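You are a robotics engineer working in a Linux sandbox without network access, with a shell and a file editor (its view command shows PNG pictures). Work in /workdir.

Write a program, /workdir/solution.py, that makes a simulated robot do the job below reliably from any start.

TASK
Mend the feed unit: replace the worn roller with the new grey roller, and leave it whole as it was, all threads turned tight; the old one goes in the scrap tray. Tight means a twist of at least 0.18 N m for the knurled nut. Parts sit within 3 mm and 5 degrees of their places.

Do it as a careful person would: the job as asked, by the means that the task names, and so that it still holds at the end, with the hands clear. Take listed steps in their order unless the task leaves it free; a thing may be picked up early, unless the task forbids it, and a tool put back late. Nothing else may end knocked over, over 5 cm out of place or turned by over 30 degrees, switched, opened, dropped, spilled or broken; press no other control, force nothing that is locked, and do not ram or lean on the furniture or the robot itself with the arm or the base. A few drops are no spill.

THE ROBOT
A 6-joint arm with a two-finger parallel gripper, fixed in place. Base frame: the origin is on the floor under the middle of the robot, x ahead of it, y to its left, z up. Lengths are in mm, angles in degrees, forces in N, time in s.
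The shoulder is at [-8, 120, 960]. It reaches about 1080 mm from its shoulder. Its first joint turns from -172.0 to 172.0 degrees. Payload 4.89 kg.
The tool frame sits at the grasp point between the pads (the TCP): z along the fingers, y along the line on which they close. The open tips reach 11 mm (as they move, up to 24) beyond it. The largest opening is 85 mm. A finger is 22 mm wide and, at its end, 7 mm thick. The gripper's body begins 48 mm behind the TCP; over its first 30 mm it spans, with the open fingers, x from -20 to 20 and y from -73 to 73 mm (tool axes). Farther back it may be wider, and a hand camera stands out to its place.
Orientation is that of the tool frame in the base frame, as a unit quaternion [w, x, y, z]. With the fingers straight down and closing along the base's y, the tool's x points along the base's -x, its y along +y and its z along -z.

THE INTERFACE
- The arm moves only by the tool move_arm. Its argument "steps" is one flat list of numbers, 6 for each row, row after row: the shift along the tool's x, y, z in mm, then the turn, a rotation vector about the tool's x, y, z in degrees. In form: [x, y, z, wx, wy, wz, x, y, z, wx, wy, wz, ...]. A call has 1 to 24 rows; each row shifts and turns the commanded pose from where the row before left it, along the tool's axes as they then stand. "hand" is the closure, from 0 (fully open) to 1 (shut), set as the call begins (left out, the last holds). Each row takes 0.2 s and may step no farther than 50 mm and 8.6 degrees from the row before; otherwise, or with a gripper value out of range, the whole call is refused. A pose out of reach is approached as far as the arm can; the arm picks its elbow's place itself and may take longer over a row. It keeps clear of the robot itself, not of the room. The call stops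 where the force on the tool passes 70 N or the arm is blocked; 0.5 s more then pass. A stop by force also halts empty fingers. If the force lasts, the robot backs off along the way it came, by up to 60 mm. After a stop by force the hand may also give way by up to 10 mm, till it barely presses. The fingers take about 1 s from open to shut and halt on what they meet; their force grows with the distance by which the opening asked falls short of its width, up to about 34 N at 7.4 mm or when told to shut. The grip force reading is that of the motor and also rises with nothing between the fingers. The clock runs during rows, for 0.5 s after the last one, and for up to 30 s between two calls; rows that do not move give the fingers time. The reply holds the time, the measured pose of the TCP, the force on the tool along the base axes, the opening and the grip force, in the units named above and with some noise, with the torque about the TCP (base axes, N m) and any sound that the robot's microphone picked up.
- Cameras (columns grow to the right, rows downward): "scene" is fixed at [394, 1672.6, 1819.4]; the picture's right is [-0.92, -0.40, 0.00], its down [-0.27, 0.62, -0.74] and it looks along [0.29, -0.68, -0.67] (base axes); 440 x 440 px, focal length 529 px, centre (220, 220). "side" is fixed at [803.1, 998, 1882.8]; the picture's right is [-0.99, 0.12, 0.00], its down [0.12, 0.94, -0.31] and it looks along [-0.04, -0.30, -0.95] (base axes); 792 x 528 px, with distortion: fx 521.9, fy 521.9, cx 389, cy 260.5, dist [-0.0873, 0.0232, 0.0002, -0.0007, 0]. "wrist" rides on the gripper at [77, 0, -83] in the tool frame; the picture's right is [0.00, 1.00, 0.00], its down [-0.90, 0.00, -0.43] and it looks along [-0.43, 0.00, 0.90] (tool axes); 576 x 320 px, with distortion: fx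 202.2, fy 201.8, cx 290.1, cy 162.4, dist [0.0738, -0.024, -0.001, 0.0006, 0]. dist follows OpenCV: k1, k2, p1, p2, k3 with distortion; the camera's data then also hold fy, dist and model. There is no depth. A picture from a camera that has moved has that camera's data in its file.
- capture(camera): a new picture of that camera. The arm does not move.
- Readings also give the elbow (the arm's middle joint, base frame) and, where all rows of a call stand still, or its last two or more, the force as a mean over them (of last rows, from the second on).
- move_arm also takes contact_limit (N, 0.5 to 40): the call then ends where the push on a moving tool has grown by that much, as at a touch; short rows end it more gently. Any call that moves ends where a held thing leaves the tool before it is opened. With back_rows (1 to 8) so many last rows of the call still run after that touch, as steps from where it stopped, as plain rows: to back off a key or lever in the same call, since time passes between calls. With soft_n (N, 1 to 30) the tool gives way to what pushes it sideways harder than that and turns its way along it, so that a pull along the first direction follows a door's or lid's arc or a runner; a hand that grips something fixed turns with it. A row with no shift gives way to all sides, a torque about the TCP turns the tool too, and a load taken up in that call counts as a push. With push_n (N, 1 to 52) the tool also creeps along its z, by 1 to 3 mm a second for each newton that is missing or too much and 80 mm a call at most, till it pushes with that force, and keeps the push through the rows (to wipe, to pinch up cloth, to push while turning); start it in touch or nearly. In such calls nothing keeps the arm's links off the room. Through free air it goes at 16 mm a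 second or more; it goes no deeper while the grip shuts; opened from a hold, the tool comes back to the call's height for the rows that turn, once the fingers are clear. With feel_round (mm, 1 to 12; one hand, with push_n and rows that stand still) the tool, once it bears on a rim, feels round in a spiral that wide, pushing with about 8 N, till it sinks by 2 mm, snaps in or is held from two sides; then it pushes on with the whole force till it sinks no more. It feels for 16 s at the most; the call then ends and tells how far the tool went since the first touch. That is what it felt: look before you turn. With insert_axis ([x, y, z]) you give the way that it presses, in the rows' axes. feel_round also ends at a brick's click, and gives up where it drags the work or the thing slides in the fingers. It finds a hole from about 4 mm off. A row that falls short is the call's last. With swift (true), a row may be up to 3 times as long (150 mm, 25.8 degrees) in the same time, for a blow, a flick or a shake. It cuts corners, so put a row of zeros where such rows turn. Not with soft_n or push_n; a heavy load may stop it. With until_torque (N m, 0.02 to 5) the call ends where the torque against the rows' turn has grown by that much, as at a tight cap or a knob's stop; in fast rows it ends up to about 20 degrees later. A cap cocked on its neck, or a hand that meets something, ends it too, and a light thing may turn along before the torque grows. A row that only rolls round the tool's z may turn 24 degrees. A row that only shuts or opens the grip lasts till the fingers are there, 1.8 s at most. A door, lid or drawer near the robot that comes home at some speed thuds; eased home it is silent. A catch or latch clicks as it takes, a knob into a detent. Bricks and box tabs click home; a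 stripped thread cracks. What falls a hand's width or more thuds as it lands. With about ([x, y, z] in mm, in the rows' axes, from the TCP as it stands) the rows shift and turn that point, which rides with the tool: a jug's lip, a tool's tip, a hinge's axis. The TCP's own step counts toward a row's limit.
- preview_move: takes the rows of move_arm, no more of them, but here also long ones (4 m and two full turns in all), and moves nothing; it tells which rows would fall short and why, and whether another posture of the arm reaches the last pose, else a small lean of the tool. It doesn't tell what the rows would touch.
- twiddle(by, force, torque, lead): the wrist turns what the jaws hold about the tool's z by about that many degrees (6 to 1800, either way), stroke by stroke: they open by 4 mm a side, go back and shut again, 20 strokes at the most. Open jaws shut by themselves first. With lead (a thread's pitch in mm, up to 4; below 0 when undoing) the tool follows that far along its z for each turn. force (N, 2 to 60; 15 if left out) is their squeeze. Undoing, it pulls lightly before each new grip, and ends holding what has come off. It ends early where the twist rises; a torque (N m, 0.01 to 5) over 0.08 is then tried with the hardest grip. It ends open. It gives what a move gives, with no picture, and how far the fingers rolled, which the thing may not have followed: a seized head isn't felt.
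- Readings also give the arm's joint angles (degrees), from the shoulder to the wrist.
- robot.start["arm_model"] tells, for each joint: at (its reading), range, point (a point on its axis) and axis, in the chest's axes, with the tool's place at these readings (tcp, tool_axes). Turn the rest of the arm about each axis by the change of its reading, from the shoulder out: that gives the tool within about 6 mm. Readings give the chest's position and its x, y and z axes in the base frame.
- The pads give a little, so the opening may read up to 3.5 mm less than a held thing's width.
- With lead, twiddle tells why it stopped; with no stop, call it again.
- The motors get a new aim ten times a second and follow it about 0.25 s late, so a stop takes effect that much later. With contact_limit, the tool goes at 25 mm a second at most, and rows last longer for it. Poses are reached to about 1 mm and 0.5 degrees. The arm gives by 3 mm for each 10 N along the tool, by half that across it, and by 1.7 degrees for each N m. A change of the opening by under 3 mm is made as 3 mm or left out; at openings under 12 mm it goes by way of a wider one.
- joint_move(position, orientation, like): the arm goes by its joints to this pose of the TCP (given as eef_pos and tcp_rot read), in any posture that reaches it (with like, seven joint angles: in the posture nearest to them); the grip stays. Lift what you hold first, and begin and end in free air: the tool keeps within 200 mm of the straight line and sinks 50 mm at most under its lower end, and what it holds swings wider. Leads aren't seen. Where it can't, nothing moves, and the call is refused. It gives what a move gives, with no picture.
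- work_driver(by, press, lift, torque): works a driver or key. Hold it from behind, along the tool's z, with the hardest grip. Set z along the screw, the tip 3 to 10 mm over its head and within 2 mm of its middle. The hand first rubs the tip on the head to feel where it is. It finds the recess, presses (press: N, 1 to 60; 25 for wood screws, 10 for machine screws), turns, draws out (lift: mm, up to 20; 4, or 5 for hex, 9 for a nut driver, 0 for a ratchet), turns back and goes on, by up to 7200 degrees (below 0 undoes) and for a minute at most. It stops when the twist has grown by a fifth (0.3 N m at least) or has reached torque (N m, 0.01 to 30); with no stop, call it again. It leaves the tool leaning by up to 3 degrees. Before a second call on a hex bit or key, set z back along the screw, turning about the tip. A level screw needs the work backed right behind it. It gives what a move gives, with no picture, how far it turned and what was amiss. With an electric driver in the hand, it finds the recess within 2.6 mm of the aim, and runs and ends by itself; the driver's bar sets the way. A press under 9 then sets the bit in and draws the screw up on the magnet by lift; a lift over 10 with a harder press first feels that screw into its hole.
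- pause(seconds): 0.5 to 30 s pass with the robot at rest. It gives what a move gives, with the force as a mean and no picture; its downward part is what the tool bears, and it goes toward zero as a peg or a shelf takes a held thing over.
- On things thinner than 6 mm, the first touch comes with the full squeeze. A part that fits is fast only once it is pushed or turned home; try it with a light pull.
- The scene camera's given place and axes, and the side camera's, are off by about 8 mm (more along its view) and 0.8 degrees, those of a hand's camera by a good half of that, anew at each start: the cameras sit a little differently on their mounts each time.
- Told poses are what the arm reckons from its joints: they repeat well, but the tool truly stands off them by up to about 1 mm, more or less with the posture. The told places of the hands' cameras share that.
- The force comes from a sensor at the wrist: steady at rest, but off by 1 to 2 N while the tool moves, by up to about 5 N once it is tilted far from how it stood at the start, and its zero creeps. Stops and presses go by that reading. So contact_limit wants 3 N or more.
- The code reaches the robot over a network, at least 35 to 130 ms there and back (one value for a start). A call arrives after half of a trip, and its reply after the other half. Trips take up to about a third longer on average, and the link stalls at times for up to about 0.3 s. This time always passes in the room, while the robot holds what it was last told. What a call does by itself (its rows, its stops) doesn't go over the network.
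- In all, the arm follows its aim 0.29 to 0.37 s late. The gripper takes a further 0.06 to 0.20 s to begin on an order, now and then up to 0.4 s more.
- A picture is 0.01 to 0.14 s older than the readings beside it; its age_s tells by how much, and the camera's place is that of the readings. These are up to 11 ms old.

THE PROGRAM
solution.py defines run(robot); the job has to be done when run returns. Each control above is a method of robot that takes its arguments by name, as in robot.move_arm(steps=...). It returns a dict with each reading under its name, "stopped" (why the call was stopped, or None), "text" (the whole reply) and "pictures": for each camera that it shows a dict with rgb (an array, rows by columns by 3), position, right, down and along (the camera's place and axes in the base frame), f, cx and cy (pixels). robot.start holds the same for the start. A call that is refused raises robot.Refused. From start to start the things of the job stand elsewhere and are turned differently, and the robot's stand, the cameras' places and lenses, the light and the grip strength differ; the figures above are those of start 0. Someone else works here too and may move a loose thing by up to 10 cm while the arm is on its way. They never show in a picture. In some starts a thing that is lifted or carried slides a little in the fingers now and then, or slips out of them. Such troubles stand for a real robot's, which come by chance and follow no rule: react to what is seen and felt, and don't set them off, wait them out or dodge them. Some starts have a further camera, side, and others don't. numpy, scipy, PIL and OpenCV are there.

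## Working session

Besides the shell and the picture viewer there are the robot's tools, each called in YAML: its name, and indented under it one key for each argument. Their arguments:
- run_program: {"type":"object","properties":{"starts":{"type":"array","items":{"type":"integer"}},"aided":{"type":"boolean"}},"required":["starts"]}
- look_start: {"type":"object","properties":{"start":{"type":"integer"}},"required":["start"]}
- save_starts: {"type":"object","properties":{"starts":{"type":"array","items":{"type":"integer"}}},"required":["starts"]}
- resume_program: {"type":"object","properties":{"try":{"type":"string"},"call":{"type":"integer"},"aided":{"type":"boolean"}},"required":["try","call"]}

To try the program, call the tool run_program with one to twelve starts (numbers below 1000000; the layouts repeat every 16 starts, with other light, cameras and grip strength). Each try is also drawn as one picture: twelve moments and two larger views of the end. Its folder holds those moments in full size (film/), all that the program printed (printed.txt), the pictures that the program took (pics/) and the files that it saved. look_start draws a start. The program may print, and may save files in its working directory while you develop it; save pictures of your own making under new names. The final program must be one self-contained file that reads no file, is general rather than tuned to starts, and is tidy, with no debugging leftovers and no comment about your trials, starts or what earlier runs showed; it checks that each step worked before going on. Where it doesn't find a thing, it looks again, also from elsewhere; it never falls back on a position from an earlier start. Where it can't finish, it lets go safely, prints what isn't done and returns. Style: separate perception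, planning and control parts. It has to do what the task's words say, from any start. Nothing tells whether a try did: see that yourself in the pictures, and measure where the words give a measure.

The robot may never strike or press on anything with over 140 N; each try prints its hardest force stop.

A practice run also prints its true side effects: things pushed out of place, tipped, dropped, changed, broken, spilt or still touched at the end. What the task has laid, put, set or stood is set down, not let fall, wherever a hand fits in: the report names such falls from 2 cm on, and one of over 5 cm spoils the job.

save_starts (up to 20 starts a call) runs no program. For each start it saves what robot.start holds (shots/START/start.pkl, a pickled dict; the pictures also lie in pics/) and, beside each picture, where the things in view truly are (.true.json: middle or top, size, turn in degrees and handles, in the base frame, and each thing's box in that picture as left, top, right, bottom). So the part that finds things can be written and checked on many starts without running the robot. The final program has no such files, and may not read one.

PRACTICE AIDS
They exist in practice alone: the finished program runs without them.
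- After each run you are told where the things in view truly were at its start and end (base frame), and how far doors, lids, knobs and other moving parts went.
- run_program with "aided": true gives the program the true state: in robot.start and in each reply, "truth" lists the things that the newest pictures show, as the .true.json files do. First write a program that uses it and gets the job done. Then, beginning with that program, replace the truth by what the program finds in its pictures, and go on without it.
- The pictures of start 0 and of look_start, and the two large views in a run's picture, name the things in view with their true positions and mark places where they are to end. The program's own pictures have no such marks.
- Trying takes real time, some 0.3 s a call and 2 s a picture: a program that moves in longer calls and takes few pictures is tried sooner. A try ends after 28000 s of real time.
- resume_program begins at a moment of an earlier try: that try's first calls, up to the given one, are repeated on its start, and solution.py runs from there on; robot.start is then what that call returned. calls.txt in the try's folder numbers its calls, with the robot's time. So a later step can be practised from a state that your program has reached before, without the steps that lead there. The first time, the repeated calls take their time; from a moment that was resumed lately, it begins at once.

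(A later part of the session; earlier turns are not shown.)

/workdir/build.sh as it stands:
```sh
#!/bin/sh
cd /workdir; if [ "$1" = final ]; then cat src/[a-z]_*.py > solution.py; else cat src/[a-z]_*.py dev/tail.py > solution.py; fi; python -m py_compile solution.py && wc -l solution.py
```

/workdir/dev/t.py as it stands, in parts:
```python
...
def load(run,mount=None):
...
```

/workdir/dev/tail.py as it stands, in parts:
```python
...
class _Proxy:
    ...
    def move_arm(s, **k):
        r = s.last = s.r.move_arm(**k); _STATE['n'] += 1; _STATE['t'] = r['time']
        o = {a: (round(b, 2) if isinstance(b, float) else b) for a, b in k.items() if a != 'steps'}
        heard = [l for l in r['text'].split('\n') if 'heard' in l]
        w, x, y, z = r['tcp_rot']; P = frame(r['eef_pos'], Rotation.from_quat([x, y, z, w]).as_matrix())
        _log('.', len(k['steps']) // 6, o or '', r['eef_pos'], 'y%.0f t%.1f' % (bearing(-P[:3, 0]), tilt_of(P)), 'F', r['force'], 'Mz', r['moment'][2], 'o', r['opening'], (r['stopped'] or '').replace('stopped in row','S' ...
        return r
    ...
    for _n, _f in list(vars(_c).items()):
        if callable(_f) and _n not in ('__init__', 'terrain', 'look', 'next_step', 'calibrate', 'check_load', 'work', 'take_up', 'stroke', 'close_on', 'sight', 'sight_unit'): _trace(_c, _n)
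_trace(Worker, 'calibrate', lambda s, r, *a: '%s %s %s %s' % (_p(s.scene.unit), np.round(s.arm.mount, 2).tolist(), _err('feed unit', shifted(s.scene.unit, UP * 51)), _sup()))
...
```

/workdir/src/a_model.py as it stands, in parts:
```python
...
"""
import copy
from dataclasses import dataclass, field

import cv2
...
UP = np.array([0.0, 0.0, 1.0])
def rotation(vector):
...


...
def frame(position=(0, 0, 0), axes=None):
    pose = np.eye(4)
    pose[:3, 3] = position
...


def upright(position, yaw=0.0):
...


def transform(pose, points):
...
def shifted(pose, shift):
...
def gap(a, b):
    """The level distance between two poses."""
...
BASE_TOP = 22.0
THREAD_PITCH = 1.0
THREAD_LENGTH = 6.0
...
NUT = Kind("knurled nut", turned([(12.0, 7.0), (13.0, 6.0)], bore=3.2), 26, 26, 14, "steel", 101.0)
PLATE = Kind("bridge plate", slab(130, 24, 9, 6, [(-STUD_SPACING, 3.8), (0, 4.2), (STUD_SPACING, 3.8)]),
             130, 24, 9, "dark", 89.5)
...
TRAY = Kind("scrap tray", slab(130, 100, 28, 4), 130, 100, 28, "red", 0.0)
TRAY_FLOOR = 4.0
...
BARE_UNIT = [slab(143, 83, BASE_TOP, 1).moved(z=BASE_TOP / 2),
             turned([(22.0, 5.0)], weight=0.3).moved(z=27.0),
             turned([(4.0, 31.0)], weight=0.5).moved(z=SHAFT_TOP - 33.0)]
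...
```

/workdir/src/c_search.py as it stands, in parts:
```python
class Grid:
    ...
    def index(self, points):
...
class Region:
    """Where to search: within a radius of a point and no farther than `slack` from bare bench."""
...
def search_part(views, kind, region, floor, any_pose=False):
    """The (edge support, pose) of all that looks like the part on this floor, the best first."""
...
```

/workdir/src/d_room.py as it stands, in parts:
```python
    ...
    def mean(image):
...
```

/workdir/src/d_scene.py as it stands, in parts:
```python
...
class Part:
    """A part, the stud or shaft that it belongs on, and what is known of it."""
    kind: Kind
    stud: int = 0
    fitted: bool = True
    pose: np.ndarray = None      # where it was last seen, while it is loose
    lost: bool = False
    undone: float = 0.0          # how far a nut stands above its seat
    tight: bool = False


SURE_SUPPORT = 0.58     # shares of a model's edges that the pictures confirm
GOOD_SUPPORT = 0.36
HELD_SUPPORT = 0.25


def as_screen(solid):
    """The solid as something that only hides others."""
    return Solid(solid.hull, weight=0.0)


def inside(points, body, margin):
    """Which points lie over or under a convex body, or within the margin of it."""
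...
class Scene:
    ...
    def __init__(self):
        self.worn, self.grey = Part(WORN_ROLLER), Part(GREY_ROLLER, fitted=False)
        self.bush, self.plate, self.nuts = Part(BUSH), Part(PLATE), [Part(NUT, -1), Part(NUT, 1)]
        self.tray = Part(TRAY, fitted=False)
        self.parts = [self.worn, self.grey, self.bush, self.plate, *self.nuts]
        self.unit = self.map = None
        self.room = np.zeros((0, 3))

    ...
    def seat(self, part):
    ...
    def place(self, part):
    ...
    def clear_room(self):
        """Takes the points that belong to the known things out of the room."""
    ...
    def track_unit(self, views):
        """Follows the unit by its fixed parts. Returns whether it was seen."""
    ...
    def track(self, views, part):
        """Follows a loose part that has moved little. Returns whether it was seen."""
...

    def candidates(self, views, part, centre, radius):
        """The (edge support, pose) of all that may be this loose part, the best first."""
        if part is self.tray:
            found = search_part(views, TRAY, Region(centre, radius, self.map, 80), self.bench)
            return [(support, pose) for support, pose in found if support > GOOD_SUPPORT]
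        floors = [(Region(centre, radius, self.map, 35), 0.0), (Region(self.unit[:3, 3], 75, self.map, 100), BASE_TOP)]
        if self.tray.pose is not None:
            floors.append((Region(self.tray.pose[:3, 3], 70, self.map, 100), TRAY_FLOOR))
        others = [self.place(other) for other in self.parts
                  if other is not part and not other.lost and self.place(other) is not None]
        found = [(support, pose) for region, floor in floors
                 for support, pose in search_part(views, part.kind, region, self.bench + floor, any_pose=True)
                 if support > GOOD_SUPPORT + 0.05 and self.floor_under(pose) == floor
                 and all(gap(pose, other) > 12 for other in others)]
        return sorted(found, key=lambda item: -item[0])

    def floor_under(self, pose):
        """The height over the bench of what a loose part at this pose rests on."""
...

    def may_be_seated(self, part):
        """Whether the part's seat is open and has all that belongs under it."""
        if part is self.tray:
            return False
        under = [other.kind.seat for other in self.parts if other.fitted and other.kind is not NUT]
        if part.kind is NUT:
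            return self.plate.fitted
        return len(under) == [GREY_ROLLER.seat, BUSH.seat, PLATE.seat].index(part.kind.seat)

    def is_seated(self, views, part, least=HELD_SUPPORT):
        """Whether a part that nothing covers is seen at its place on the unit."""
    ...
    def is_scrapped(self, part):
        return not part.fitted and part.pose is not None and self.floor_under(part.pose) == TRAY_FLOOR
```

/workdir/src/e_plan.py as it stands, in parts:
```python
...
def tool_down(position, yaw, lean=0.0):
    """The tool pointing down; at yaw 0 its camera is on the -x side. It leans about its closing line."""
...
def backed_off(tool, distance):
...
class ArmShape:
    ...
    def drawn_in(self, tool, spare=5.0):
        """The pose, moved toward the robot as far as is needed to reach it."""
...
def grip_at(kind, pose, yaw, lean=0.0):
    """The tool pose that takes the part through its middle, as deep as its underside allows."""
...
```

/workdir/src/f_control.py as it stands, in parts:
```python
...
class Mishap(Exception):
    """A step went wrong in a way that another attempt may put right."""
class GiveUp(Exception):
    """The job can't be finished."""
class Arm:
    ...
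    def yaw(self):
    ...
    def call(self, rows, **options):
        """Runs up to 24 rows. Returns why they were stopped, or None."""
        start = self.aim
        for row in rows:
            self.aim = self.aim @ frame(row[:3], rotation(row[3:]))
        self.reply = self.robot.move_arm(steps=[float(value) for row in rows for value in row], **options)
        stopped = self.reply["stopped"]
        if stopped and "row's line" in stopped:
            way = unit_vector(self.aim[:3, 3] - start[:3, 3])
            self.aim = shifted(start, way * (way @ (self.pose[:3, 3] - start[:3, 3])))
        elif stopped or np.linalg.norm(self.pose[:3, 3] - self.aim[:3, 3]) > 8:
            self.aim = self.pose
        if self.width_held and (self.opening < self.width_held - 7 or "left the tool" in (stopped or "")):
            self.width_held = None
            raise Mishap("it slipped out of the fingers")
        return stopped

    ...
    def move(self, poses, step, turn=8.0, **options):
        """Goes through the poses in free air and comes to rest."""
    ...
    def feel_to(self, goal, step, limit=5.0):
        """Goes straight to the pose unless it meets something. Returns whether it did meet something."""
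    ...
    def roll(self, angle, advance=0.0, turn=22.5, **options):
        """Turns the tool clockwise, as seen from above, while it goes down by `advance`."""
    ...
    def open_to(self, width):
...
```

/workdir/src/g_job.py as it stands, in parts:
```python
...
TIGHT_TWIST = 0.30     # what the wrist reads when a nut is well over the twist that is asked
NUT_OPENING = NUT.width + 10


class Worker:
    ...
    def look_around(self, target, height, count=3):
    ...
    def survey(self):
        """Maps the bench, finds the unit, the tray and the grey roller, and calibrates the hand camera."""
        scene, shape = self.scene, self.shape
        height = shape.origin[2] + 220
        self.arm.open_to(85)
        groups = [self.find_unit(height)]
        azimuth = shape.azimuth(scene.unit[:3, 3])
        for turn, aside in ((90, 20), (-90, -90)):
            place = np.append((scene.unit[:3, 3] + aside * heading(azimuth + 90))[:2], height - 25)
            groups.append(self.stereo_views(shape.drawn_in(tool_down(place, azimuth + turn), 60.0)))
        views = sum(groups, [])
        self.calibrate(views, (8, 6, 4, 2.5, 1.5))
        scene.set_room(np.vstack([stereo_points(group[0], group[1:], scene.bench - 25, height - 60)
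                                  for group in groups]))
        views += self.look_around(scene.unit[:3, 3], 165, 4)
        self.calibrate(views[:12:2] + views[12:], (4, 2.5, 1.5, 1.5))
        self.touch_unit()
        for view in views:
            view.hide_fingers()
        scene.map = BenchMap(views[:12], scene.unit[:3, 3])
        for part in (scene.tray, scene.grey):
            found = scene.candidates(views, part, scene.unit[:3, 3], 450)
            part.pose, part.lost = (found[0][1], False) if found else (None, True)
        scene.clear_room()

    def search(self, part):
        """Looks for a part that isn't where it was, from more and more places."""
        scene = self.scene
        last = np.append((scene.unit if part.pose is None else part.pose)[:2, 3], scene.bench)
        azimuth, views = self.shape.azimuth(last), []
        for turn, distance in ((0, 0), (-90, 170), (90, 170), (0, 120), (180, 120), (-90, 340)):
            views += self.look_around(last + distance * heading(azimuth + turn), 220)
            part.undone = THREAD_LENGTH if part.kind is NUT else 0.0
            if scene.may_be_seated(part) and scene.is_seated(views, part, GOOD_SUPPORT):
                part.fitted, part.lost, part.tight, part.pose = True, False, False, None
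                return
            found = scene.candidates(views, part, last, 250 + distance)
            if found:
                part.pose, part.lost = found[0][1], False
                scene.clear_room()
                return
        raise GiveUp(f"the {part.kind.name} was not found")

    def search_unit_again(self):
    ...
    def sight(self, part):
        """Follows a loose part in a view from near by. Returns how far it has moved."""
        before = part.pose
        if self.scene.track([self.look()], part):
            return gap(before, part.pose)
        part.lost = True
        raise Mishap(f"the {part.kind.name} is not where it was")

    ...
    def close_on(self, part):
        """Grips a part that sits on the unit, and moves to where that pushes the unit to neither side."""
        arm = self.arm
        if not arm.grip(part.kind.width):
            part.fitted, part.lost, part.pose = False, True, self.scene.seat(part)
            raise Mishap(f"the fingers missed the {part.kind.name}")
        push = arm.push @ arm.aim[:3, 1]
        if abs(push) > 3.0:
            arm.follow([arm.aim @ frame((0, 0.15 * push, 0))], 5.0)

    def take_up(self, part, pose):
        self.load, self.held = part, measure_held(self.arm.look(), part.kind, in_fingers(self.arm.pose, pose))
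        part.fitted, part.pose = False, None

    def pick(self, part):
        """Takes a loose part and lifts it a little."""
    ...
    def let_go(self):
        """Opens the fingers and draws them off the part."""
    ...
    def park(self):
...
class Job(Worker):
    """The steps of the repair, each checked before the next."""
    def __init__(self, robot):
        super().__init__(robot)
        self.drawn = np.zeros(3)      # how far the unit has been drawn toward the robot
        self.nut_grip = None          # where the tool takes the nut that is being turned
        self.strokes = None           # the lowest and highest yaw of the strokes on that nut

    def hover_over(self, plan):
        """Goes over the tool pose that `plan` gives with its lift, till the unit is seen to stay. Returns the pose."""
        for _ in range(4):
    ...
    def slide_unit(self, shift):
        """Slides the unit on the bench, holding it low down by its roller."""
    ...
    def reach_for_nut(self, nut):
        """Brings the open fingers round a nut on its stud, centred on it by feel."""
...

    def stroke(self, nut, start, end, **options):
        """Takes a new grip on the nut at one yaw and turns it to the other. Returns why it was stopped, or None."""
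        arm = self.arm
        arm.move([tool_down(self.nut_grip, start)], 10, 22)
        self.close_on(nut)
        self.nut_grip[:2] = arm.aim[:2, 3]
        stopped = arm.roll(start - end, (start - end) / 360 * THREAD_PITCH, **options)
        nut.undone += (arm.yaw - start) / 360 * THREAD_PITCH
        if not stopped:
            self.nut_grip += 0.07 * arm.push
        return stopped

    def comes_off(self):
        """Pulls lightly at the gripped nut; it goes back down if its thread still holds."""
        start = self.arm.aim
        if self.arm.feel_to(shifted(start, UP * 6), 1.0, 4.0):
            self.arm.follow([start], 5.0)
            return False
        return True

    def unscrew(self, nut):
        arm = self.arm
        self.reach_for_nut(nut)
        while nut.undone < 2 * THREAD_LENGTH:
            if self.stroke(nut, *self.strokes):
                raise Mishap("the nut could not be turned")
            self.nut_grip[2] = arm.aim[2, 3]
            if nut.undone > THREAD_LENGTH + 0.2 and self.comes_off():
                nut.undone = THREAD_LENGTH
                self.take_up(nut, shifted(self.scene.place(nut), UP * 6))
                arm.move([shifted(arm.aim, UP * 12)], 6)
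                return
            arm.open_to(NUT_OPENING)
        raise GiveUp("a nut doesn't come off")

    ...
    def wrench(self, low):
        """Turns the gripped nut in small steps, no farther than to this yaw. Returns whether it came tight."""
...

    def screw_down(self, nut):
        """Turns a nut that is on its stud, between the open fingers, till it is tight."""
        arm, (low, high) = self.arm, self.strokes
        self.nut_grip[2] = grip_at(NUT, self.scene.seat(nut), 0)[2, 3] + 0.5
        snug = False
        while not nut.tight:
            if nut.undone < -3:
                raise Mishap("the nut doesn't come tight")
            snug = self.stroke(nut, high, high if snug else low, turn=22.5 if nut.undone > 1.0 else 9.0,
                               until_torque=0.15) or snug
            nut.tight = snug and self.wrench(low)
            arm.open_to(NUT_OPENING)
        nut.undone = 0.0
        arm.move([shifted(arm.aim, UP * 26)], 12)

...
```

```bash
cd /workdir && cat src/e_plan.py; ls runs
```

```text
# ======================================================================================
# Planning
# ======================================================================================

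POINTING_DOWN = np.diag([-1.0, 1.0, -1.0])
TIP_GAP = 2.0          # the fingertips stay this far above a part's underside
FINGER_ROOM = 12.0     # the jaws open this much wider than a part


def tool_down(position, yaw, lean=0.0):
    """The tool pointing down; at yaw 0 its camera is on the -x side. It leans about its closing line."""
    return frame(position, rotation(UP * yaw) @ POINTING_DOWN @ rotation([0, lean, 0]))


def backed_off(tool, distance):
    return shifted(tool, -distance * tool[:3, 2])


class ArmShape:
    """What the arm can reach, from its model."""

    def __init__(self, start):
        model = start["arm_model"]
        chest = frame(start["chest position"], np.array(start["chest axes"]).T)
        points, axes = transform(chest, model["point"]), np.array(model["axis"]) @ chest[:3, :3].T
        links = np.diff(points[[1, 3, 4]], axis=0)
        self.origin = points[0]
        self.span = np.linalg.norm(np.cross(links, axes[1]), axis=1).sum()
        self.side = (points[5] - points[0]) @ axes[1]
        self.wrist = abs((points[6] - points[5]) @ axes[5])
        self.hand = (transform(chest, model["tcp"]) - points[5]) @ axes[6]
        self.roll_limit = min(np.abs(model["range"][6])) - 8

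    def azimuth(self, point):
        return bearing(point - self.origin)

    def radius(self, point):
        return float(np.linalg.norm((point - self.origin)[:2]))

    def polar(self, azimuth, radius, z):
        return np.append((self.origin + radius * heading(azimuth))[:2], z)

    def posture(self, tool):
        """The first joint's angle, the wrist's roll, the length left to stretch, and the wrist's frame."""
        x, z = tool[:3, 0], tool[:3, 2]
        centre = tool[:3, 3] - self.hand * z
        swing = self.azimuth(centre) - np.degrees(np.arcsin(self.side / max(self.radius(centre), self.side)))
        inward = unit_vector(np.cross(heading(swing + 90), z))
        end = centre + self.wrist * inward - self.origin
        roll = np.degrees(np.arctan2(np.cross(inward, x) @ z, inward @ x))
        wrist = frame(centre, np.stack([inward, np.cross(z, inward), z], 1))
        return swing, roll, self.span - np.hypot(end @ heading(swing), end[2]), wrist

    def reaches(self, tool, spare=5.0):
        _, roll, left, _ = self.posture(tool)
        return left >= spare and abs(roll) <= self.roll_limit

    def drawn_in(self, tool, spare=5.0):
        """The pose, moved toward the robot as far as is needed to reach it."""
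        for _ in range(20):
            missing = spare - self.posture(tool)[2]
            if missing <= 0:
                break
            tool = shifted(tool, -(missing + 0.2) * heading(self.azimuth(tool[:3, 3])))
        return tool

    def split(self, tool):
        """The tool's yaw, counted the way the wrist winds, and the rotation vector of its lean."""
        axis = np.cross(-UP, tool[:3, 2])
        lean = unit_vector(axis) * np.degrees(np.arctan2(np.linalg.norm(axis), -tool[2, 2]))
        swing, roll, _, _ = self.posture(tool)
        yaw = bearing(-rotation(-lean) @ tool[:3, 0])
        return swing - roll + wrap(yaw - swing + roll), lean

    def blend(self, start, goal, shares):
        """Poses between two, turning the way that the wrist can."""
        (yaw0, lean0), (yaw1, lean1) = self.split(start), self.split(goal)
        return [frame(start[:3, 3] + share * (goal[:3, 3] - start[:3, 3]),
                      rotation(lean0 + share * (lean1 - lean0)) @ rotation(UP * (yaw0 + share * (yaw1 - yaw0)))
                      @ POINTING_DOWN) for share in shares]

    def turn_between(self, start, goal):
        (yaw0, lean0), (yaw1, lean1) = self.split(start), self.split(goal)
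        return abs(yaw1 - yaw0) + np.linalg.norm(lean1 - lean0)


def box_points(x, y, z, spacing):
    """Points on the surface of a box, given its three (low, high) ranges."""
    steps = [np.linspace(low, high, int(np.ceil((high - low) / spacing)) + 1) for low, high in (x, y, z)]
    points = np.stack(np.meshgrid(*steps, indexing="ij"), -1)
    surface = np.ones(points.shape[:3], bool)
    surface[1:-1, 1:-1, 1:-1] = False
    return points[surface]


WRIST_POINTS = box_points((-65, 160), (-48, 48), (0, 45), 16)


def hand_points(opening):
    """Points on the gripper and its camera, in the tool frame."""
    half, tip = opening / 2, finger_reach(opening)
    finger = np.vstack([box_points((-11, 11), (half, half + 8), (tip - 10, tip), 4),
                        box_points((-11, 11), (half, half + 13), (tip - 40, tip - 10), 6),
                        box_points((-18, 18), (half, half + 29), (-45, tip - 40), 8),
                        box_points((-20, 20), (0, 59 + opening / 6), (-85, -48), 8)])
    return np.vstack([finger, finger * [1, -1, 1], box_points((-38, 38), (-38, 38), (-130, -85), 10),
                      box_points((38, 98), (-18, 18), (-120, -85), 8),
                      box_points((-60, -38), (-25, 25), (-120, -82), 8)])


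class Terrain:
    """The heights of everything on the bench, grown sideways by each of several margins."""
    MARGINS = (2, 6, 12, 20)
    PENALTIES = (300, 30, 8, 2)

    def __init__(self, shape, centre, tops, bodies):
        self.shape, self.bench, self.grid = shape, centre[2], Grid(centre, 560, 2.0)
        heights = np.full(self.grid.xy.shape[:2], self.bench, np.float32)
        index = self.grid.index(tops)
        np.maximum.at(heights, (index[:, 1], index[:, 0]), tops[:, 2] + 4)
        heights = cv2.dilate(heights, np.ones((3, 3), np.uint8))
        for points in bodies:
            cover = np.zeros_like(heights)
            cv2.fillConvexPoly(cover, cv2.convexHull(self.grid.index(points)), float(points[:, 2].max()))
            heights = np.maximum(heights, cover)
        self.layers = [cv2.dilate(heights, cv2.getStructuringElement(cv2.MORPH_ELLIPSE, (margin + 1,) * 2))
                       for margin in self.MARGINS]

    def overlaps(self, tool, points):
        """For each margin and each point of the hand and wrist, how deep that point lies in the terrain."""
        world = np.vstack([transform(tool, points), transform(self.shape.posture(tool)[3], WRIST_POINTS)])
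        index = self.grid.index(world)
        return np.array([layer[index[:, 1], index[:, 0]] for layer in self.layers]) - world[:, 2]

    def cost(self, tool, points):
        hits = np.sum(self.overlaps(tool, points) > 0, 1)
        return float(np.dot(self.PENALTIES, (hits > 0) + hits / 100))

    def is_level(self, points, layer):
        return self.grid.value(self.layers[layer], points).max() < self.bench + 1


def plan_route(terrain, start, goal, points, layer, headroom):
    """Poses along the straight way from start to goal, as low as the terrain lets the points pass."""
    shape = terrain.shape
    length = gap(start, goal) + 1.3 * shape.turn_between(start, goal)
    if length < 8:
        return [goal]
    shares = np.linspace(0, 1, int(length / 8) + 2)
    poses = shape.blend(start, goal, shares)
    run = shares * length
    free_at_ends = [np.sum(terrain.overlaps(end, points).max(1) <= 0) - 1 for end in (start, goal)]
    layers = np.minimum(layer, np.minimum(free_at_ends[0] + run // 16, free_at_ends[1] + (length - run) // 16))
    heights = np.full(len(poses), min(start[2, 3], goal[2, 3]))
    heights[[0, -1]] = start[2, 3], goal[2, 3]
    for _ in range(2):
        for index, (pose, margin) in enumerate(zip(poses, layers.astype(int))):
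            if margin >= 0:
                needed = pose[2, 3] + terrain.overlaps(pose, points)[margin].max() + headroom
                heights[index] = max(heights[index], needed)
        heights = np.max(heights - 2.5 * np.abs(run[:, None] - run), 1)
        poses = [shape.drawn_in(shifted(pose, UP * (z - pose[2, 3])), 3.0) for pose, z in zip(poses, heights)]
    return poses + [goal]


def cheapest(options):
    """The choice of the lowest cost among (cost, choice) pairs, or None."""
    return min(options, key=lambda option: option[0], default=(0, None))[1]


def grip_at(kind, pose, yaw, lean=0.0):
    """The tool pose that takes the part through its middle, as deep as its underside allows."""
    tool = tool_down(pose[:3, 3], yaw, lean)
    beyond = (pose[2, 3] - lowest_point(kind, pose) - TIP_GAP - 11 * abs(tool[2, 0])) / -tool[2, 2]
    return backed_off(tool, finger_reach(kind.width) - max(beyond, 2.0))


def safe_tilt(kind):
    """A part that is let go with less tilt than this comes to stand on its end."""
    return 0.55 * np.degrees(np.arctan2(kind.width - 4, kind.height))


STEEPEST_LEAN = 45.0


def grip_choices(kind, pose):
    """The (yaw, lean, cost) of the ways to take a part from which it can be stood upright."""
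    if not kind.round:
        return [(yaw_of(pose) + turn, lean, 3 * abs(lean)) for turn in (0, 180) for lean in (0, -4, 4)]
    if tilt_of(pose) < 8:
        return [(yaw, lean, 8 * abs(lean)) for yaw in range(0, 360, 10) for lean in (0, -5, 5, -10, 10, -18, 18)]
    choices = []
    for yaw in bearing(pose[:3, 2]) + np.array([0, 180]):
        for lean in range(-45, 46, 5):
            left = tilt_of(inverse(tool_down((0, 0, 0), yaw, lean)) @ pose) - STEEPEST_LEAN
            if left <= safe_tilt(kind):
                choices.append((yaw, lean, 0.2 * abs(lean) + 0.6 * max(left, 0)))
    return choices


def plan_grip(terrain, kind, pose, now, lift, liking=lambda tool: 0.0):
    """The tool pose to take a part with, from which the hand can rise by `lift`."""
    shape, points = terrain.shape, hand_points(kind.width + FINGER_ROOM)
    options = []
    for yaw, lean, cost in grip_choices(kind, pose):
        tool = grip_at(kind, pose, yaw, lean)
        if shape.reaches(tool) and shape.reaches(shifted(tool, UP * lift), 3.0):
            cost += terrain.cost(tool, points) + 0.02 * shape.turn_between(now, tool) + liking(tool)
            options.append((cost, tool))
    return cheapest(options)


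def plan_strokes(terrain, position):
    """The lowest and highest yaw between which the hand can turn a nut at this place."""
    shape, points = terrain.shape, hand_points(NUT.width + FINGER_ROOM)
    swing = shape.posture(tool_down(position, 0))[0]
    yaws = swing + np.arange(-165, 166, 15)
    costs = [terrain.cost(tool_down(position, yaw), points) for yaw in yaws]
    options = []
    for count in (12, 10, 8, 6, 4):
        for first in range(len(yaws) - count):
            part = costs[first:first + count + 1]
            cost = max(part) + np.mean(part) + 5 * (12 - count) + 0.003 * abs(yaws[first + count // 2] - swing)
            options.append((cost, (yaws[first], yaws[first + count])))
    return cheapest(options)


def standing_tool(kind, held, position, yaw):
    """The tool pose at this yaw that brings the held part most nearly upright, its underside at the position."""
    axis = held[:3, 2] * -np.sign(held[2, 2])
    lean = np.clip(np.degrees(np.arctan2(axis[0], -axis[2])), -STEEPEST_LEAN, STEEPEST_LEAN)
    tool = tool_down((0, 0, 0), yaw, lean if abs(lean) > 1.5 else 0.0)
    part = tool @ held
    bottom = min(lowest_point(kind, part), transform(tool, hand_points(kind.width))[:, 2].min() - 0.5)
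    return shifted(tool, np.asarray(position) - [part[0, 3], part[1, 3], bottom])


def plan_parking(terrain, bench, kind, held, now, unit, neighbours):
    """The tool pose that stands the held part on a bare spot near the unit, clear of the neighbours' points."""
    shape, points = terrain.shape, hand_points(kind.width + FINGER_ROOM)
    spots = Grid(unit[:3, 3], 360, 12.0).xy.reshape(-1, 2)
    apart = cKDTree(neighbours[:, :2]).query(spots)[0]
    inland = bench.grid.value(bench.from_edge, spots)
    usable = (bench.grid.value(bench.from_clutter, spots) > kind.width / 2 + 8) & (apart > kind.width / 2 + 30)
    costs = (0.04 * np.linalg.norm(spots - unit[:2, 3], axis=1) + 0.02 * np.linalg.norm(spots - now[:2, 3], axis=1)
             + 0.15 * np.maximum(0, 120 - inland) + 0.3 * np.maximum(0, 65 - apart)
             + 0.08 * np.maximum(0, np.linalg.norm(spots - shape.origin[:2], axis=1) - shape.span))
    stances = [standing_tool(kind, held, (0, 0, terrain.bench), yaw) for yaw in range(0, 360, 15)]
    line = np.outer(np.linspace(-0.5, 0.5, 9), [kind.length - kind.width, 0, 0])
    best = (np.inf, None)
    for index in sorted(np.flatnonzero(usable & (inland > 45)), key=costs.__getitem__)[:400]:
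        for stance in stances:
            if costs[index] >= best[0]:
                return best[1]
            tool = shifted(stance, np.append(spots[index], 0))
            footprint = transform(tool @ held, line)
            if (bench.grid.value(bench.from_clutter, footprint).min() > kind.width / 2 + 6
                    and np.linalg.norm(footprint[:, None, :2] - neighbours[:, :2], axis=2).min() > kind.width / 2 + 30
                    and shape.reaches(shifted(tool, UP * 60), 15.0)):
                cost = costs[index] + terrain.cost(tool, points) + 0.03 * shape.turn_between(now, tool)
                best = min(best, (cost, tool), key=lambda option: option[0])
    return best[1]


def held_points(kind, held):
    """Points on a held part, in the tool frame."""
    ranges = [(-size / 2, size / 2) for size in (kind.length, kind.width, kind.height)]
    return transform(held, kind.solid.hull if kind.round else box_points(*ranges, 6))


def plan_fitting(terrain, kind, held, seat, now, lift):
    """The tool pose that brings the held part to its seat, from `lift` above."""
    shape, points = terrain.shape, hand_points(kind.width + FINGER_ROOM)
    options = []
    for turn in range(0, 360, 10) if kind.round else (0, 180):
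        tool = seat @ upright((0, 0, 0), turn) @ inverse(held)
        if shape.reaches(tool) and shape.reaches(shifted(tool, UP * lift), 3.0):
            cost = terrain.cost(tool, points) + 0.01 * shape.turn_between(now, tool)
            options.append((cost + (side_on(seat, tool) if kind.round else turn), tool))
    return cheapest(options)


def side_on(unit, tool):
    """A cost that is least where the fingers close across the unit, clear of its pillars."""
    return 10 * abs(tool[:3, 1] @ unit[:3, 0])


def plan_outlooks(terrain, target, height, count):
    """Tool poses at this height over a point, turned as many different ways as there is room for."""
    shape, points = terrain.shape, hand_points(85)
    for rise in range(0, 300, 30):
        position = shape.drawn_in(tool_down(target + UP * (height + rise), 0), 10.0)[:3, 3]
        swing = shape.posture(tool_down(position, 0))[0]
        tools = [tool_down(position, swing + turn) for turn in range(-140, 141, 20)]
        tools = [tool for tool in tools if terrain.overlaps(tool, points)[-1].max() < -10]
        if len(tools) >= 2 * count:
            return [tools[int(index)] for index in np.linspace(0, len(tools) - 1, count)]
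    return []


def plan_draw(shape, unit):
    """The shift of the unit toward the robot that brings both its nuts well within reach."""
    inward = -heading(shape.azimuth(unit[:3, 3]))
    for distance in range(0, 46, 3):
        nuts = [shifted(unit @ seat_offset(NUT, stud), inward * distance) for stud in (-1, 1)]
        if all(shape.posture(shifted(grip_at(NUT, nut, 0), UP * 28))[2] >= (8 if distance else 3) for nut in nuts):
            return inward * distance
    return None


def carrying(tool, held, place):
    """The pose nearest to `tool` that brings the held part upright to the place, and for a long part in line."""
    part = tool @ held
    down = part[:3, 2] * np.sign(part[2, 2])
    axis = np.cross(down, UP)
    axes = rotation(unit_vector(axis) * np.degrees(np.arcsin(np.linalg.norm(axis)))) @ tool[:3, :3]
    return frame(place[:3, 3] - axes @ held[:3, 3], axes)


def follow_part(kind, tool, before, now):
    """A grip that was planned for the part at one pose, carried over to where it is now."""
    turn = wrap(yaw_of(now) - yaw_of(before)) if not kind.round or tilt_of(now) > 8 else 0.0
    return upright(now[:3, 3], turn) @ shifted(tool, -before[:3, 3])


def filled(body):
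    """Points all along a body's level outline."""
    outline = cv2.convexHull(body[:, :2].astype(np.float32))[:, 0].astype(float)
    return spread_along(outline, outline, 8.0)[0]


def plan_scrapping(terrain, kind, held, place, now):
    """The tool pose that stands the held part as near to the place as can be reached."""
    shape, points = terrain.shape, hand_points(kind.width + FINGER_ROOM)
    options = []
    for inward in range(0, 25, 6):
        bottom = place[:3, 3] - inward * heading(shape.azimuth(place[:3, 3])) - UP * kind.height / 2
        for yaw in range(0, 360, 15):
            tool = standing_tool(kind, held, bottom, yaw)
            if shape.reaches(shifted(tool, UP * 45), 3.0):
                options.append((terrain.cost(tool, points) + 0.03 * shape.turn_between(now, tool) + inward, tool))
    return cheapest(options)
002_start0
003_start0
004_start0
005_start0
006_start0
007_start0
008_start0
009_start16
009_start17
009_start19
009_start20
009_start21
009_start22
010_start0
011_start1
011_start2
012_start15
012_start2
013_start16
013_start21
014_start17
```

```bash
cd /workdir && ls -la runs/014_start17 runs/013_start21 | head -50; cat runs/014_start17/printed.txt | tail -20; tail -5 runs/014_start17/log.txt; ls -la src solution.py
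```

```text
runs/013_start21:
total 3076
drwxr-xr-x  4 agent agent    4096 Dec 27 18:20 .
drwxr-xr-x 23 agent agent    4096 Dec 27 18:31 ..
-rw-r--r--  1 agent agent   11175 Jan  1  1970 calls.txt
-rw-r--r--  1 agent agent 1596675 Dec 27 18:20 dev.pkl
drwxr-xr-x  2 agent agent    4096 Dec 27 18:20 film
-rw-r--r--  1 agent agent 1359182 Jan  1  1970 film.png
-rw-r--r--  1 agent agent   59157 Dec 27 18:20 log.txt
drwxr-xr-x  2 agent agent    4096 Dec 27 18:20 pics
-rw-r--r--  1 agent agent     219 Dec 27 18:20 printed.txt
-rw-r--r--  1 agent agent   90618 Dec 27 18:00 solution.py

runs/014_start17:
total 1412
drwxr-xr-x  4 agent agent    4096 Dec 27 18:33 .
drwxr-xr-x 23 agent agent    4096 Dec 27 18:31 ..
-rw-r--r--  1 agent agent    3887 Jan  1  1970 calls.txt
drwxr-xr-x  2 agent agent    4096 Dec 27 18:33 film
-rw-r--r--  1 agent agent 1354529 Jan  1  1970 film.png
-rw-r--r--  1 agent agent     944 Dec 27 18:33 log.txt
drwxr-xr-x  2 agent agent    4096 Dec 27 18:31 pics
-rw-r--r--  1 agent agent       0 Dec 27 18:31 printed.txt
-rw-r--r--  1 agent agent   62697 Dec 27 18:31 solution.py
1.5 2 mean [-0.   0.1 -0.   1.5 -0.7 -1.2] sd [0.11, 0.26, 0.21, 0.0, 0.0, 0.0]
down 15 mean [ 0.3  0.1  0.3  1.1  0.2 -1.2] sd [0.27, 0.22, 0.21, 0.15, 0.4, 0.0]
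down 5 mean [ 0.  -0.1 -0.   1.1  0.2 -1.2] sd [0.15, 0.2, 0.24, 0.15, 0.4, 0.0]
[-0.2, 1.0, 1.1, 1.0, 1.0, 1.7, 1.7, 1.7, 3.0, 3.0, 3.0, 3.6, 4.1, 4.2]
[-0.2, 0.9, 0.4, 0.5, 1.2, 1.2, 2.0, 2.0, 2.9, 2.8, 2.8, 2.9, 4.2, 4.2]
-rw-r--r-- 1 agent agent 93805 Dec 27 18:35 solution.py

src:
total 116
drwxr-xr-x 2 agent agent  4096 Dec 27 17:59 .
drwxr-xr-x 9 agent agent  4096 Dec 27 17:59 ..
-rw-r--r-- 1 agent agent  6371 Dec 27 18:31 a_model.py
-rw-r--r-- 1 agent agent 11967 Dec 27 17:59 b_view.py
-rw-r--r-- 1 agent agent  8850 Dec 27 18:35 c_search.py
-rw-r--r-- 1 agent agent  4335 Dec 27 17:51 d_room.py
-rw-r--r-- 1 agent agent  8973 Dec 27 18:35 d_scene.py
-rw-r--r-- 1 agent agent 17070 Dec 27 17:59 e_plan.py
-rw-r--r-- 1 agent agent  5798 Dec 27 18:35 f_control.py
-rw-r--r-- 1 agent agent 25142 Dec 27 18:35 g_job.py
```

```bash
cd /workdir && cp -r src src_bak1 && python - <<'EOF'
import re
def sub(path, old, new, count=1):
    s=open(path).read()
    assert s.count(old)>=1, (path, old)
    open(path,'w').write(s.replace(old,new,count))
J='src/g_job.py'
s=open(J).read()
a=s.index('    def stroke(self, nut, start, end'); b=s.index('    def comes_off')
s=s[:a]+'''    def regrip(self, nut, yaw):
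        """Takes a new grip on the nut at this yaw."""
        self.arm.move([tool_down(self.nut_grip, yaw)], 10, 22)
        self.close_on(nut)
        self.nut_grip[:2] = self.arm.aim[:2, 3]

    def stroke(self, nut, angle, press=0.0, **options):
        """Turns the gripped nut clockwise, following its thread. Returns why it was stopped, or None."""
        arm, start = self.arm, self.arm.yaw
        stopped = arm.roll(angle, angle / 360 * THREAD_PITCH + press, **options)
        nut.undone += (arm.yaw - start) / 360 * THREAD_PITCH
        if not stopped:
            self.nut_grip += 0.07 * arm.push
        return stopped

'''+s[b:]
s=s.replace('''        self.reach_for_nut(nut)
        while nut.undone < 2 * THREAD_LENGTH:
            if self.stroke(nut, *self.strokes):
''','''        self.reach_for_nut(nut)
        low, high = self.strokes
        while nut.undone < 2 * THREAD_LENGTH:
            self.regrip(nut, low)
            if self.stroke(nut, low - high):
''')
a=s.index('    def screw_down')
s=s[:a]+'''    def screw_down(self, nut, snug=False):
        """Turns a nut that is on its stud, between the open fingers, till it is tight."""
        arm, (low, high) = self.arm, self.strokes
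        self.nut_grip[2] = grip_at(NUT, self.scene.seat(nut), 0)[2, 3] + 0.5
        nut.tight = False
        for _ in range(int(360 * (nut.undone + 4) / THREAD_PITCH / (high - low))):
            self.regrip(nut, high)
            snug = snug or self.stroke(nut, high - low, 0.7 * (nut.undone > THREAD_LENGTH - 0.2),
                                       turn=22.5 if nut.undone > 1.0 else 9.0, until_torque=0.15)
            nut.tight = bool(snug) and self.wrench(low)
            arm.open_to(NUT_OPENING)
            if nut.tight:
                nut.undone = 0.0
                arm.move([shifted(arm.aim, UP * 26)], 12)
                return
        nut.undone = THREAD_LENGTH
        raise Mishap("the nut doesn't come tight")

    def tighten(self, nut):
        self.reach_for_nut(nut)
        self.screw_down(nut)

    def try_again(self, nut):
        """Makes sure that a nut has stayed tight while the other was tightened."""
        self.reach_for_nut(nut)
        self.screw_down(nut, snug=True)
        self.both_tried = True

    def slide_back(self):
        self.slides_back += 1
        self.drawn += self.slide_unit(-self.drawn)

    def inspect(self):
        """Looks the finished work over. What isn't seen in its place counts as lost."""
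        scene = self.scene
        views = self.look_around(scene.unit[:3, 3], 190)
        if not scene.track_unit(views):
            return self.search_unit_again()
        for nut in scene.nuts:
            if not scene.is_seated(views, nut):
                nut.go_missing(scene.seat(nut))
        views = self.look_around(scene.tray.pose[:3, 3] - UP * TRAY.height / 2, 190, 2)
        for part in (scene.tray, scene.worn):
            if not scene.track(views, part):
                part.go_missing(part.pose)
        self.inspected = not any(part.lost for part in scene.things)

    def next_step(self):
        """The step that the state of things calls for, followed by its part if it has one; None when all is done."""
        scene = self.scene
        if scene.map is None:
            return self.survey,
        for part in scene.things:
            if part.lost:
                return self.search, part
        if scene.worn.fitted:
            return self.take_off, next(part for part in (*scene.nuts, scene.plate, scene.bush, scene.worn) if part.fitted)
        if not scene.is_scrapped(scene.worn):
            return self.scrap, scene.worn
        for part in (scene.grey, scene.bush, scene.plate, *scene.nuts):
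            if not part.fitted:
                return self.fit, part
            if part.kind is NUT and not part.tight:
                return self.tighten, part
        if not self.both_tried:
            return self.try_again, scene.nuts[0]
        if np.linalg.norm(self.drawn) > 2.5 and self.slides_back < 2:
            return self.slide_back,
        return None if self.inspected else (self.inspect,)

    def recover(self):
        """Gets the hand clear and empty after a mishap."""
        arm = self.arm
        if self.load and arm.width_held is None:
            self.load.go_missing(arm.pose @ self.held)
            self.load = None
        if self.load:
            self.park()
        else:
            arm.open_to(min(85, arm.opening + 8))
            arm.feel_to(self.shape.drawn_in(backed_off(arm.aim, 45), 1.0), 5.0, 15.0)

    def work(self):
        mishaps, troubled = 0, False
        while troubled or self.next_step():
            try:
                step, *part = (self.recover,) if troubled else self.next_step()
                step(*part)
                troubled = False
            except Mishap as mishap:
                print("Trying again:", mishap)
                mishaps, troubled = mishaps + 1, True
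                if mishaps > MOST_MISHAPS:
                    raise GiveUp(f"too much went wrong, last: {mishap}") from mishap

    def leave_off(self):
        """Sets down what is in the fingers, if need be right where the hand is, and gets the hand clear."""
        arm = self.arm
        with suppress(Mishap, GiveUp):
            self.recover()
        with suppress(Mishap):
            if self.load:
                arm.feel_to(shifted(arm.aim, UP * (self.scene.bench - arm.aim[2, 3])), 4.0, 4.0)
                self.let_go()
        with suppress(Mishap):
            arm.feel_to(self.shape.drawn_in(shifted(arm.aim, UP * 80)), 5.0, 15.0)

    def left_to_do(self):
        scene = self.scene
        jobs = [] if scene.is_scrapped(scene.worn) else ["the worn roller is not in the tray"]
        jobs += [f"the {part.kind.name} is not fitted" for part in scene.parts[1:] if not part.fitted]
        jobs += ["a nut is not tight" for nut in scene.nuts if nut.fitted and not nut.tight and not scene.worn.fitted]
        return jobs or ["the last checks were not made"]


def run(robot):
    job = Job(robot)
    try:
        job.work()
        print("Done: the grey roller is in, both nuts are tight and the worn roller is in the tray.")
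    except GiveUp as reason:
        job.leave_off()
        print(f"Stopped, since {reason}. Not done: {'; '.join(job.left_to_do())}.")
'''
s=s.replace('''NUT_OPENING = NUT.width + 10
''','''NUT_OPENING = NUT.width + 10
MOST_MISHAPS = 16
''')
s=s.replace('''        self.strokes = None           # the lowest and highest yaw of the strokes on that nut
''','''        self.strokes = None           # the lowest and highest yaw of the strokes on that nut
        self.slides_back = 0
        self.both_tried = self.inspected = False
''')
s=s.replace('''            part.fitted, part.lost, part.pose = False, True, self.scene.seat(part)
''','''            part.go_missing(self.scene.seat(part))
''')
s=s.replace('''        part.lost = True
        raise Mishap(f"the {part.kind.name} is not where it was")''','''        part.go_missing(before)
        raise Mishap(f"the {part.kind.name} is not where it was")''')
s=s.replace('''            part.lost = True
            raise Mishap(f"the fingers missed''','''            part.go_missing(part.pose)
            raise Mishap(f"the fingers missed''')
s=s.replace('''                part.pose, part.lost = found[0][1], False
                scene.clear_room()''','''                part.turn_up(found[0][1])
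                scene.clear_room()''')
s=s.replace('''        part.fitted, part.pose = False, None

    def pick''','''        part.fitted, part.pose, part.misses = False, None, []

    def pick''')
s=s.replace('''            found = scene.candidates(views, part, scene.unit[:3, 3], 450)
            part.pose, part.lost = (found[0][1], False) if found else (None, True)''','''            found = scene.candidates(views, part, scene.unit[:3, 3], 450)
            part.pose, part.lost = (found[0][1], False) if found else (None, True)''')
open(J,'w').write(s)

S='src/d_scene.py'
sub(S,'''    tight: bool = False
''','''    tight: bool = False
    misses: list = field(default_factory=list)     # where it was looked for in vain

    def go_missing(self, pose):
        self.fitted, self.lost, self.pose = False, True, pose
        self.misses.append(pose)

    def turn_up(self, pose):
        """Takes note of where it was found, a long part the same way round as before."""
        if not self.kind.round and self.pose is not None and pose[:3, 0] @ self.pose[:3, 0] < 0:
            pose = pose @ upright((0, 0, 0), 180)
        self.lost, self.pose = False, pose
''')
sub(S,'''        self.unit = self.map = None
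''','''        self.things = [self.tray, *self.parts]
        self.unit = self.map = None
''')
s=open(S).read()
a=s.index('    def candidates'); b=s.index('    def may_be_seated')
s=s[:a]+'''    def floors(self):
        """The (hull, height over the bench) of the things that a loose part may come to rest on."""
        floors = [(transform(self.unit, BARE_UNIT[0].hull), BASE_TOP)]
        if self.tray.pose is not None:
            floors.append((transform(self.tray.pose, TRAY.solid.hull), TRAY_FLOOR))
        if self.plate.fitted:
            floors.append((transform(self.seat(self.plate), PLATE.solid.hull), PLATE.seat + PLATE.height / 2))
        return floors

    def floors_under(self, pose):
        return [height for hull, height in self.floors() if inside(pose[None, :3, 3], hull, 0)[0]] or [0.0]

    def candidates(self, views, part, centre, radius):
        """The (edge support, pose) of all that may be this loose part, the best first."""
        if part is self.tray:
            found = search_part(views, TRAY, Region(centre, radius, self.map, 80), self.bench)
            return [(support, pose) for support, pose in found if support > GOOD_SUPPORT]
        regions = [(Region(centre, radius, self.map, 35), 0.0)]
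        regions += [(Region(hull.mean(0), 75, self.map, 100), height) for hull, height in self.floors()]
        others = [self.place(other) for other in self.parts
                  if other is not part and not other.lost and self.place(other) is not None]
        found = [(support, pose) for region, floor in regions
                 for support, pose in search_part(views, part.kind, region, self.bench + floor, any_pose=True)
                 if support > GOOD_SUPPORT + 0.05 and floor in self.floors_under(pose)
                 and all(np.linalg.norm((pose - other)[:3, 3]) > 12 for other in others)
                 and sum(gap(pose, miss) < 10 for miss in part.misses) < 3]
        return sorted(found, key=lambda item: -item[0])

'''+s[b:]
s=s.replace('self.floor_under(part.pose) == TRAY_FLOOR','TRAY_FLOOR in self.floors_under(part.pose)')
s=s.replace('return not part.fitted and part.pose is not None and TRAY_FLOOR','return not (part.fitted or part.lost or part.pose is None) and TRAY_FLOOR')
open(S,'w').write(s)
sub('src/a_model.py','import copy\n','import copy\nfrom contextlib import suppress\n')
sub('src/f_control.py','''        start = self.aim
        for row in rows:
            self.aim = self.aim @ frame(row[:3], rotation(row[3:]))
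        self.reply = self.robot.move_arm(steps=[float(value) for row in rows for value in row], **options)
''','''        try:
            self.reply = self.robot.move_arm(steps=[float(value) for row in rows for value in row], **options)
        except self.robot.Refused as refusal:
            raise Mishap(f"a move was refused ({refusal})") from refusal
        start = self.aim
        for row in rows:
            self.aim = self.aim @ frame(row[:3], rotation(row[3:]))
''')
sub('dev/tail.py',"'stroke', 'close_on'","'stroke', 'regrip', 'left_to_do', 'close_on'")
EOF
grep -n "go_missing\|\.lost" src/g_job.py; ./build.sh; python dev/t5.py 2>&1 | tail -20
```

```text
130:            part.pose, part.lost = (found[0][1], False) if found else (None, True)
142:                part.fitted, part.lost, part.tight, part.pose = True, False, False, None
177:        part.go_missing(before)
195:            part.go_missing(self.scene.seat(part))
223:            part.go_missing(part.pose)
478:            part.go_missing(self.scene.seat(part))
529:                nut.go_missing(scene.seat(nut))
533:                part.go_missing(part.pose)
534:        self.inspected = not any(part.lost for part in scene.things)
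542:            if part.lost:
563:            self.load.go_missing(arm.pose @ self.held)
2059 solution.py
0 [ 29.4  29.4 240.4] 29.5 29.4 draw 0 grip [726. 470. 805.] 0 0 held [0.  0.  4.8] 0 [-51. 129.] 4 945.0 scrap [837. 369. 809.] 39 945 0.4
1 [ 41.5  41.5 299.5] 41.5 41.5 draw 0 grip [606. 444. 805.] 0 0 held [0.  0.  4.8] 0 [-49. 131.] 4 945.0 scrap [720. 290. 809.] 36 945 0.4
2 [-14.6 -14.6 303.2] -14.6 -14.6 draw 0 grip [727. 600. 805.] 0 0 held [0.  0.  4.8] 0 [-49. 131.] 4 945.0 scrap [833. 364. 809.] 35 945 0.3
3 [ 33.1  33.1 293.6] 33.1 33.1 draw 0 grip [686. 390. 805.] 0 0 held [0.  0.  4.8] 0 [-53. 127.] 4 945.0 scrap [742. 254. 809.] 39 945 0.4
4 [ 67.5  67.5 205. ] 67.6 67.6 draw 0 grip [656. 396. 805.] 0 0 held [0.  0.  4.8] 0 [-54. 126.] 4 945.0 scrap [775. 231. 809.] 29 945 0.4
5 [ 33.2  33.2 247.3] 33.2 33.2 draw 27 grip [674. 548. 805.] 0 0 held [0.  0.  4.8] 0 [-49. 131.] 4 945.0 scrap [774. 342. 809.] 32 945 0.4
6 [ 67.3  67.2 283.9] 67.3 67.2 draw 6 grip [641. 479. 805.] 0 0 held [0.  0.  4.8] 0 [-47. 133.] 4 945.0 scrap [801. 312. 809.] 41 945 0.4
7 [-72.1 -72.1 356.2] -72.1 -72.0 draw 0 grip [ 698. -326.  805.] 0 0 held [0.  0.  4.8] 0 [-112.   68.] 4 945.0 scrap [ 668. -477.  809.] 53 945 0.4
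8 [ 36.7  36.7 273.7] 36.7 36.7 draw 27 grip [722. 508. 805.] 0 0 held [0.  0.  4.8] 0 [-54. 126.] 4 945.0 scrap [815. 303. 809.] 33 945 0.4
9 [  5.    5.  301.2] 5.0 5.0 draw 0 grip [753. 381. 805.] 0 0 held [0.  0.  4.8] 0 [-61. 119.] 4 945.0 scrap [822. 244. 809.] 33 945 0.4
10 [ 53.8  53.8 303.8] 53.9 53.9 draw 0 grip [769. 475. 805.] 0 0 held [0.  0.  4.8] 0 [-51. 129.] 4 945.0 scrap [803. 333. 809.] 41 945 0.4
11 [-15.4 -15.4 232. ] -15.4 -15.4 draw 0 grip [835. 507. 806.] 5 0 held [0.  0.  5.7] 5 [-52. 128.] 4 945.0 scrap [873. 360. 809.] 42 945 0.3
12 [ 60.2  60.2 292.8] 60.2 60.2 draw 0 grip [692. 497. 805.] 0 0 held [0.  0.  4.8] 0 [-47. 133.] 4 945.0 scrap [831. 320. 809.] 36 945 0.4
13 [ 74.2  74.2 298. ] 74.2 74.2 draw 12 grip [704. 507. 805.] 0 0 held [0.  0.  4.8] 0 [-48. 132.] 4 945.0 scrap [758. 357. 809.] 38 945 0.4
14 [ 46.5  46.6 229.1] 46.5 46.6 draw 0 grip [737. 564. 805.] 0 0 held [0.  0.  4.8] 0 [-56. 124.] 4 945.0 scrap [810. 430. 809.] 34 945 0.4
15 [ 28.8  28.8 343.3] 28.8 28.8 draw 0 grip [725. 405. 805.] 0 0 held [0.  0.  4.8] 0 [-55. 125.] 4 945.0 scrap [772. 271. 809.] 37 945 0.4
817.0611767835844 133.98075 100.10664999999999 242.09889999999987 [ 60.1   0.  960.1]
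```

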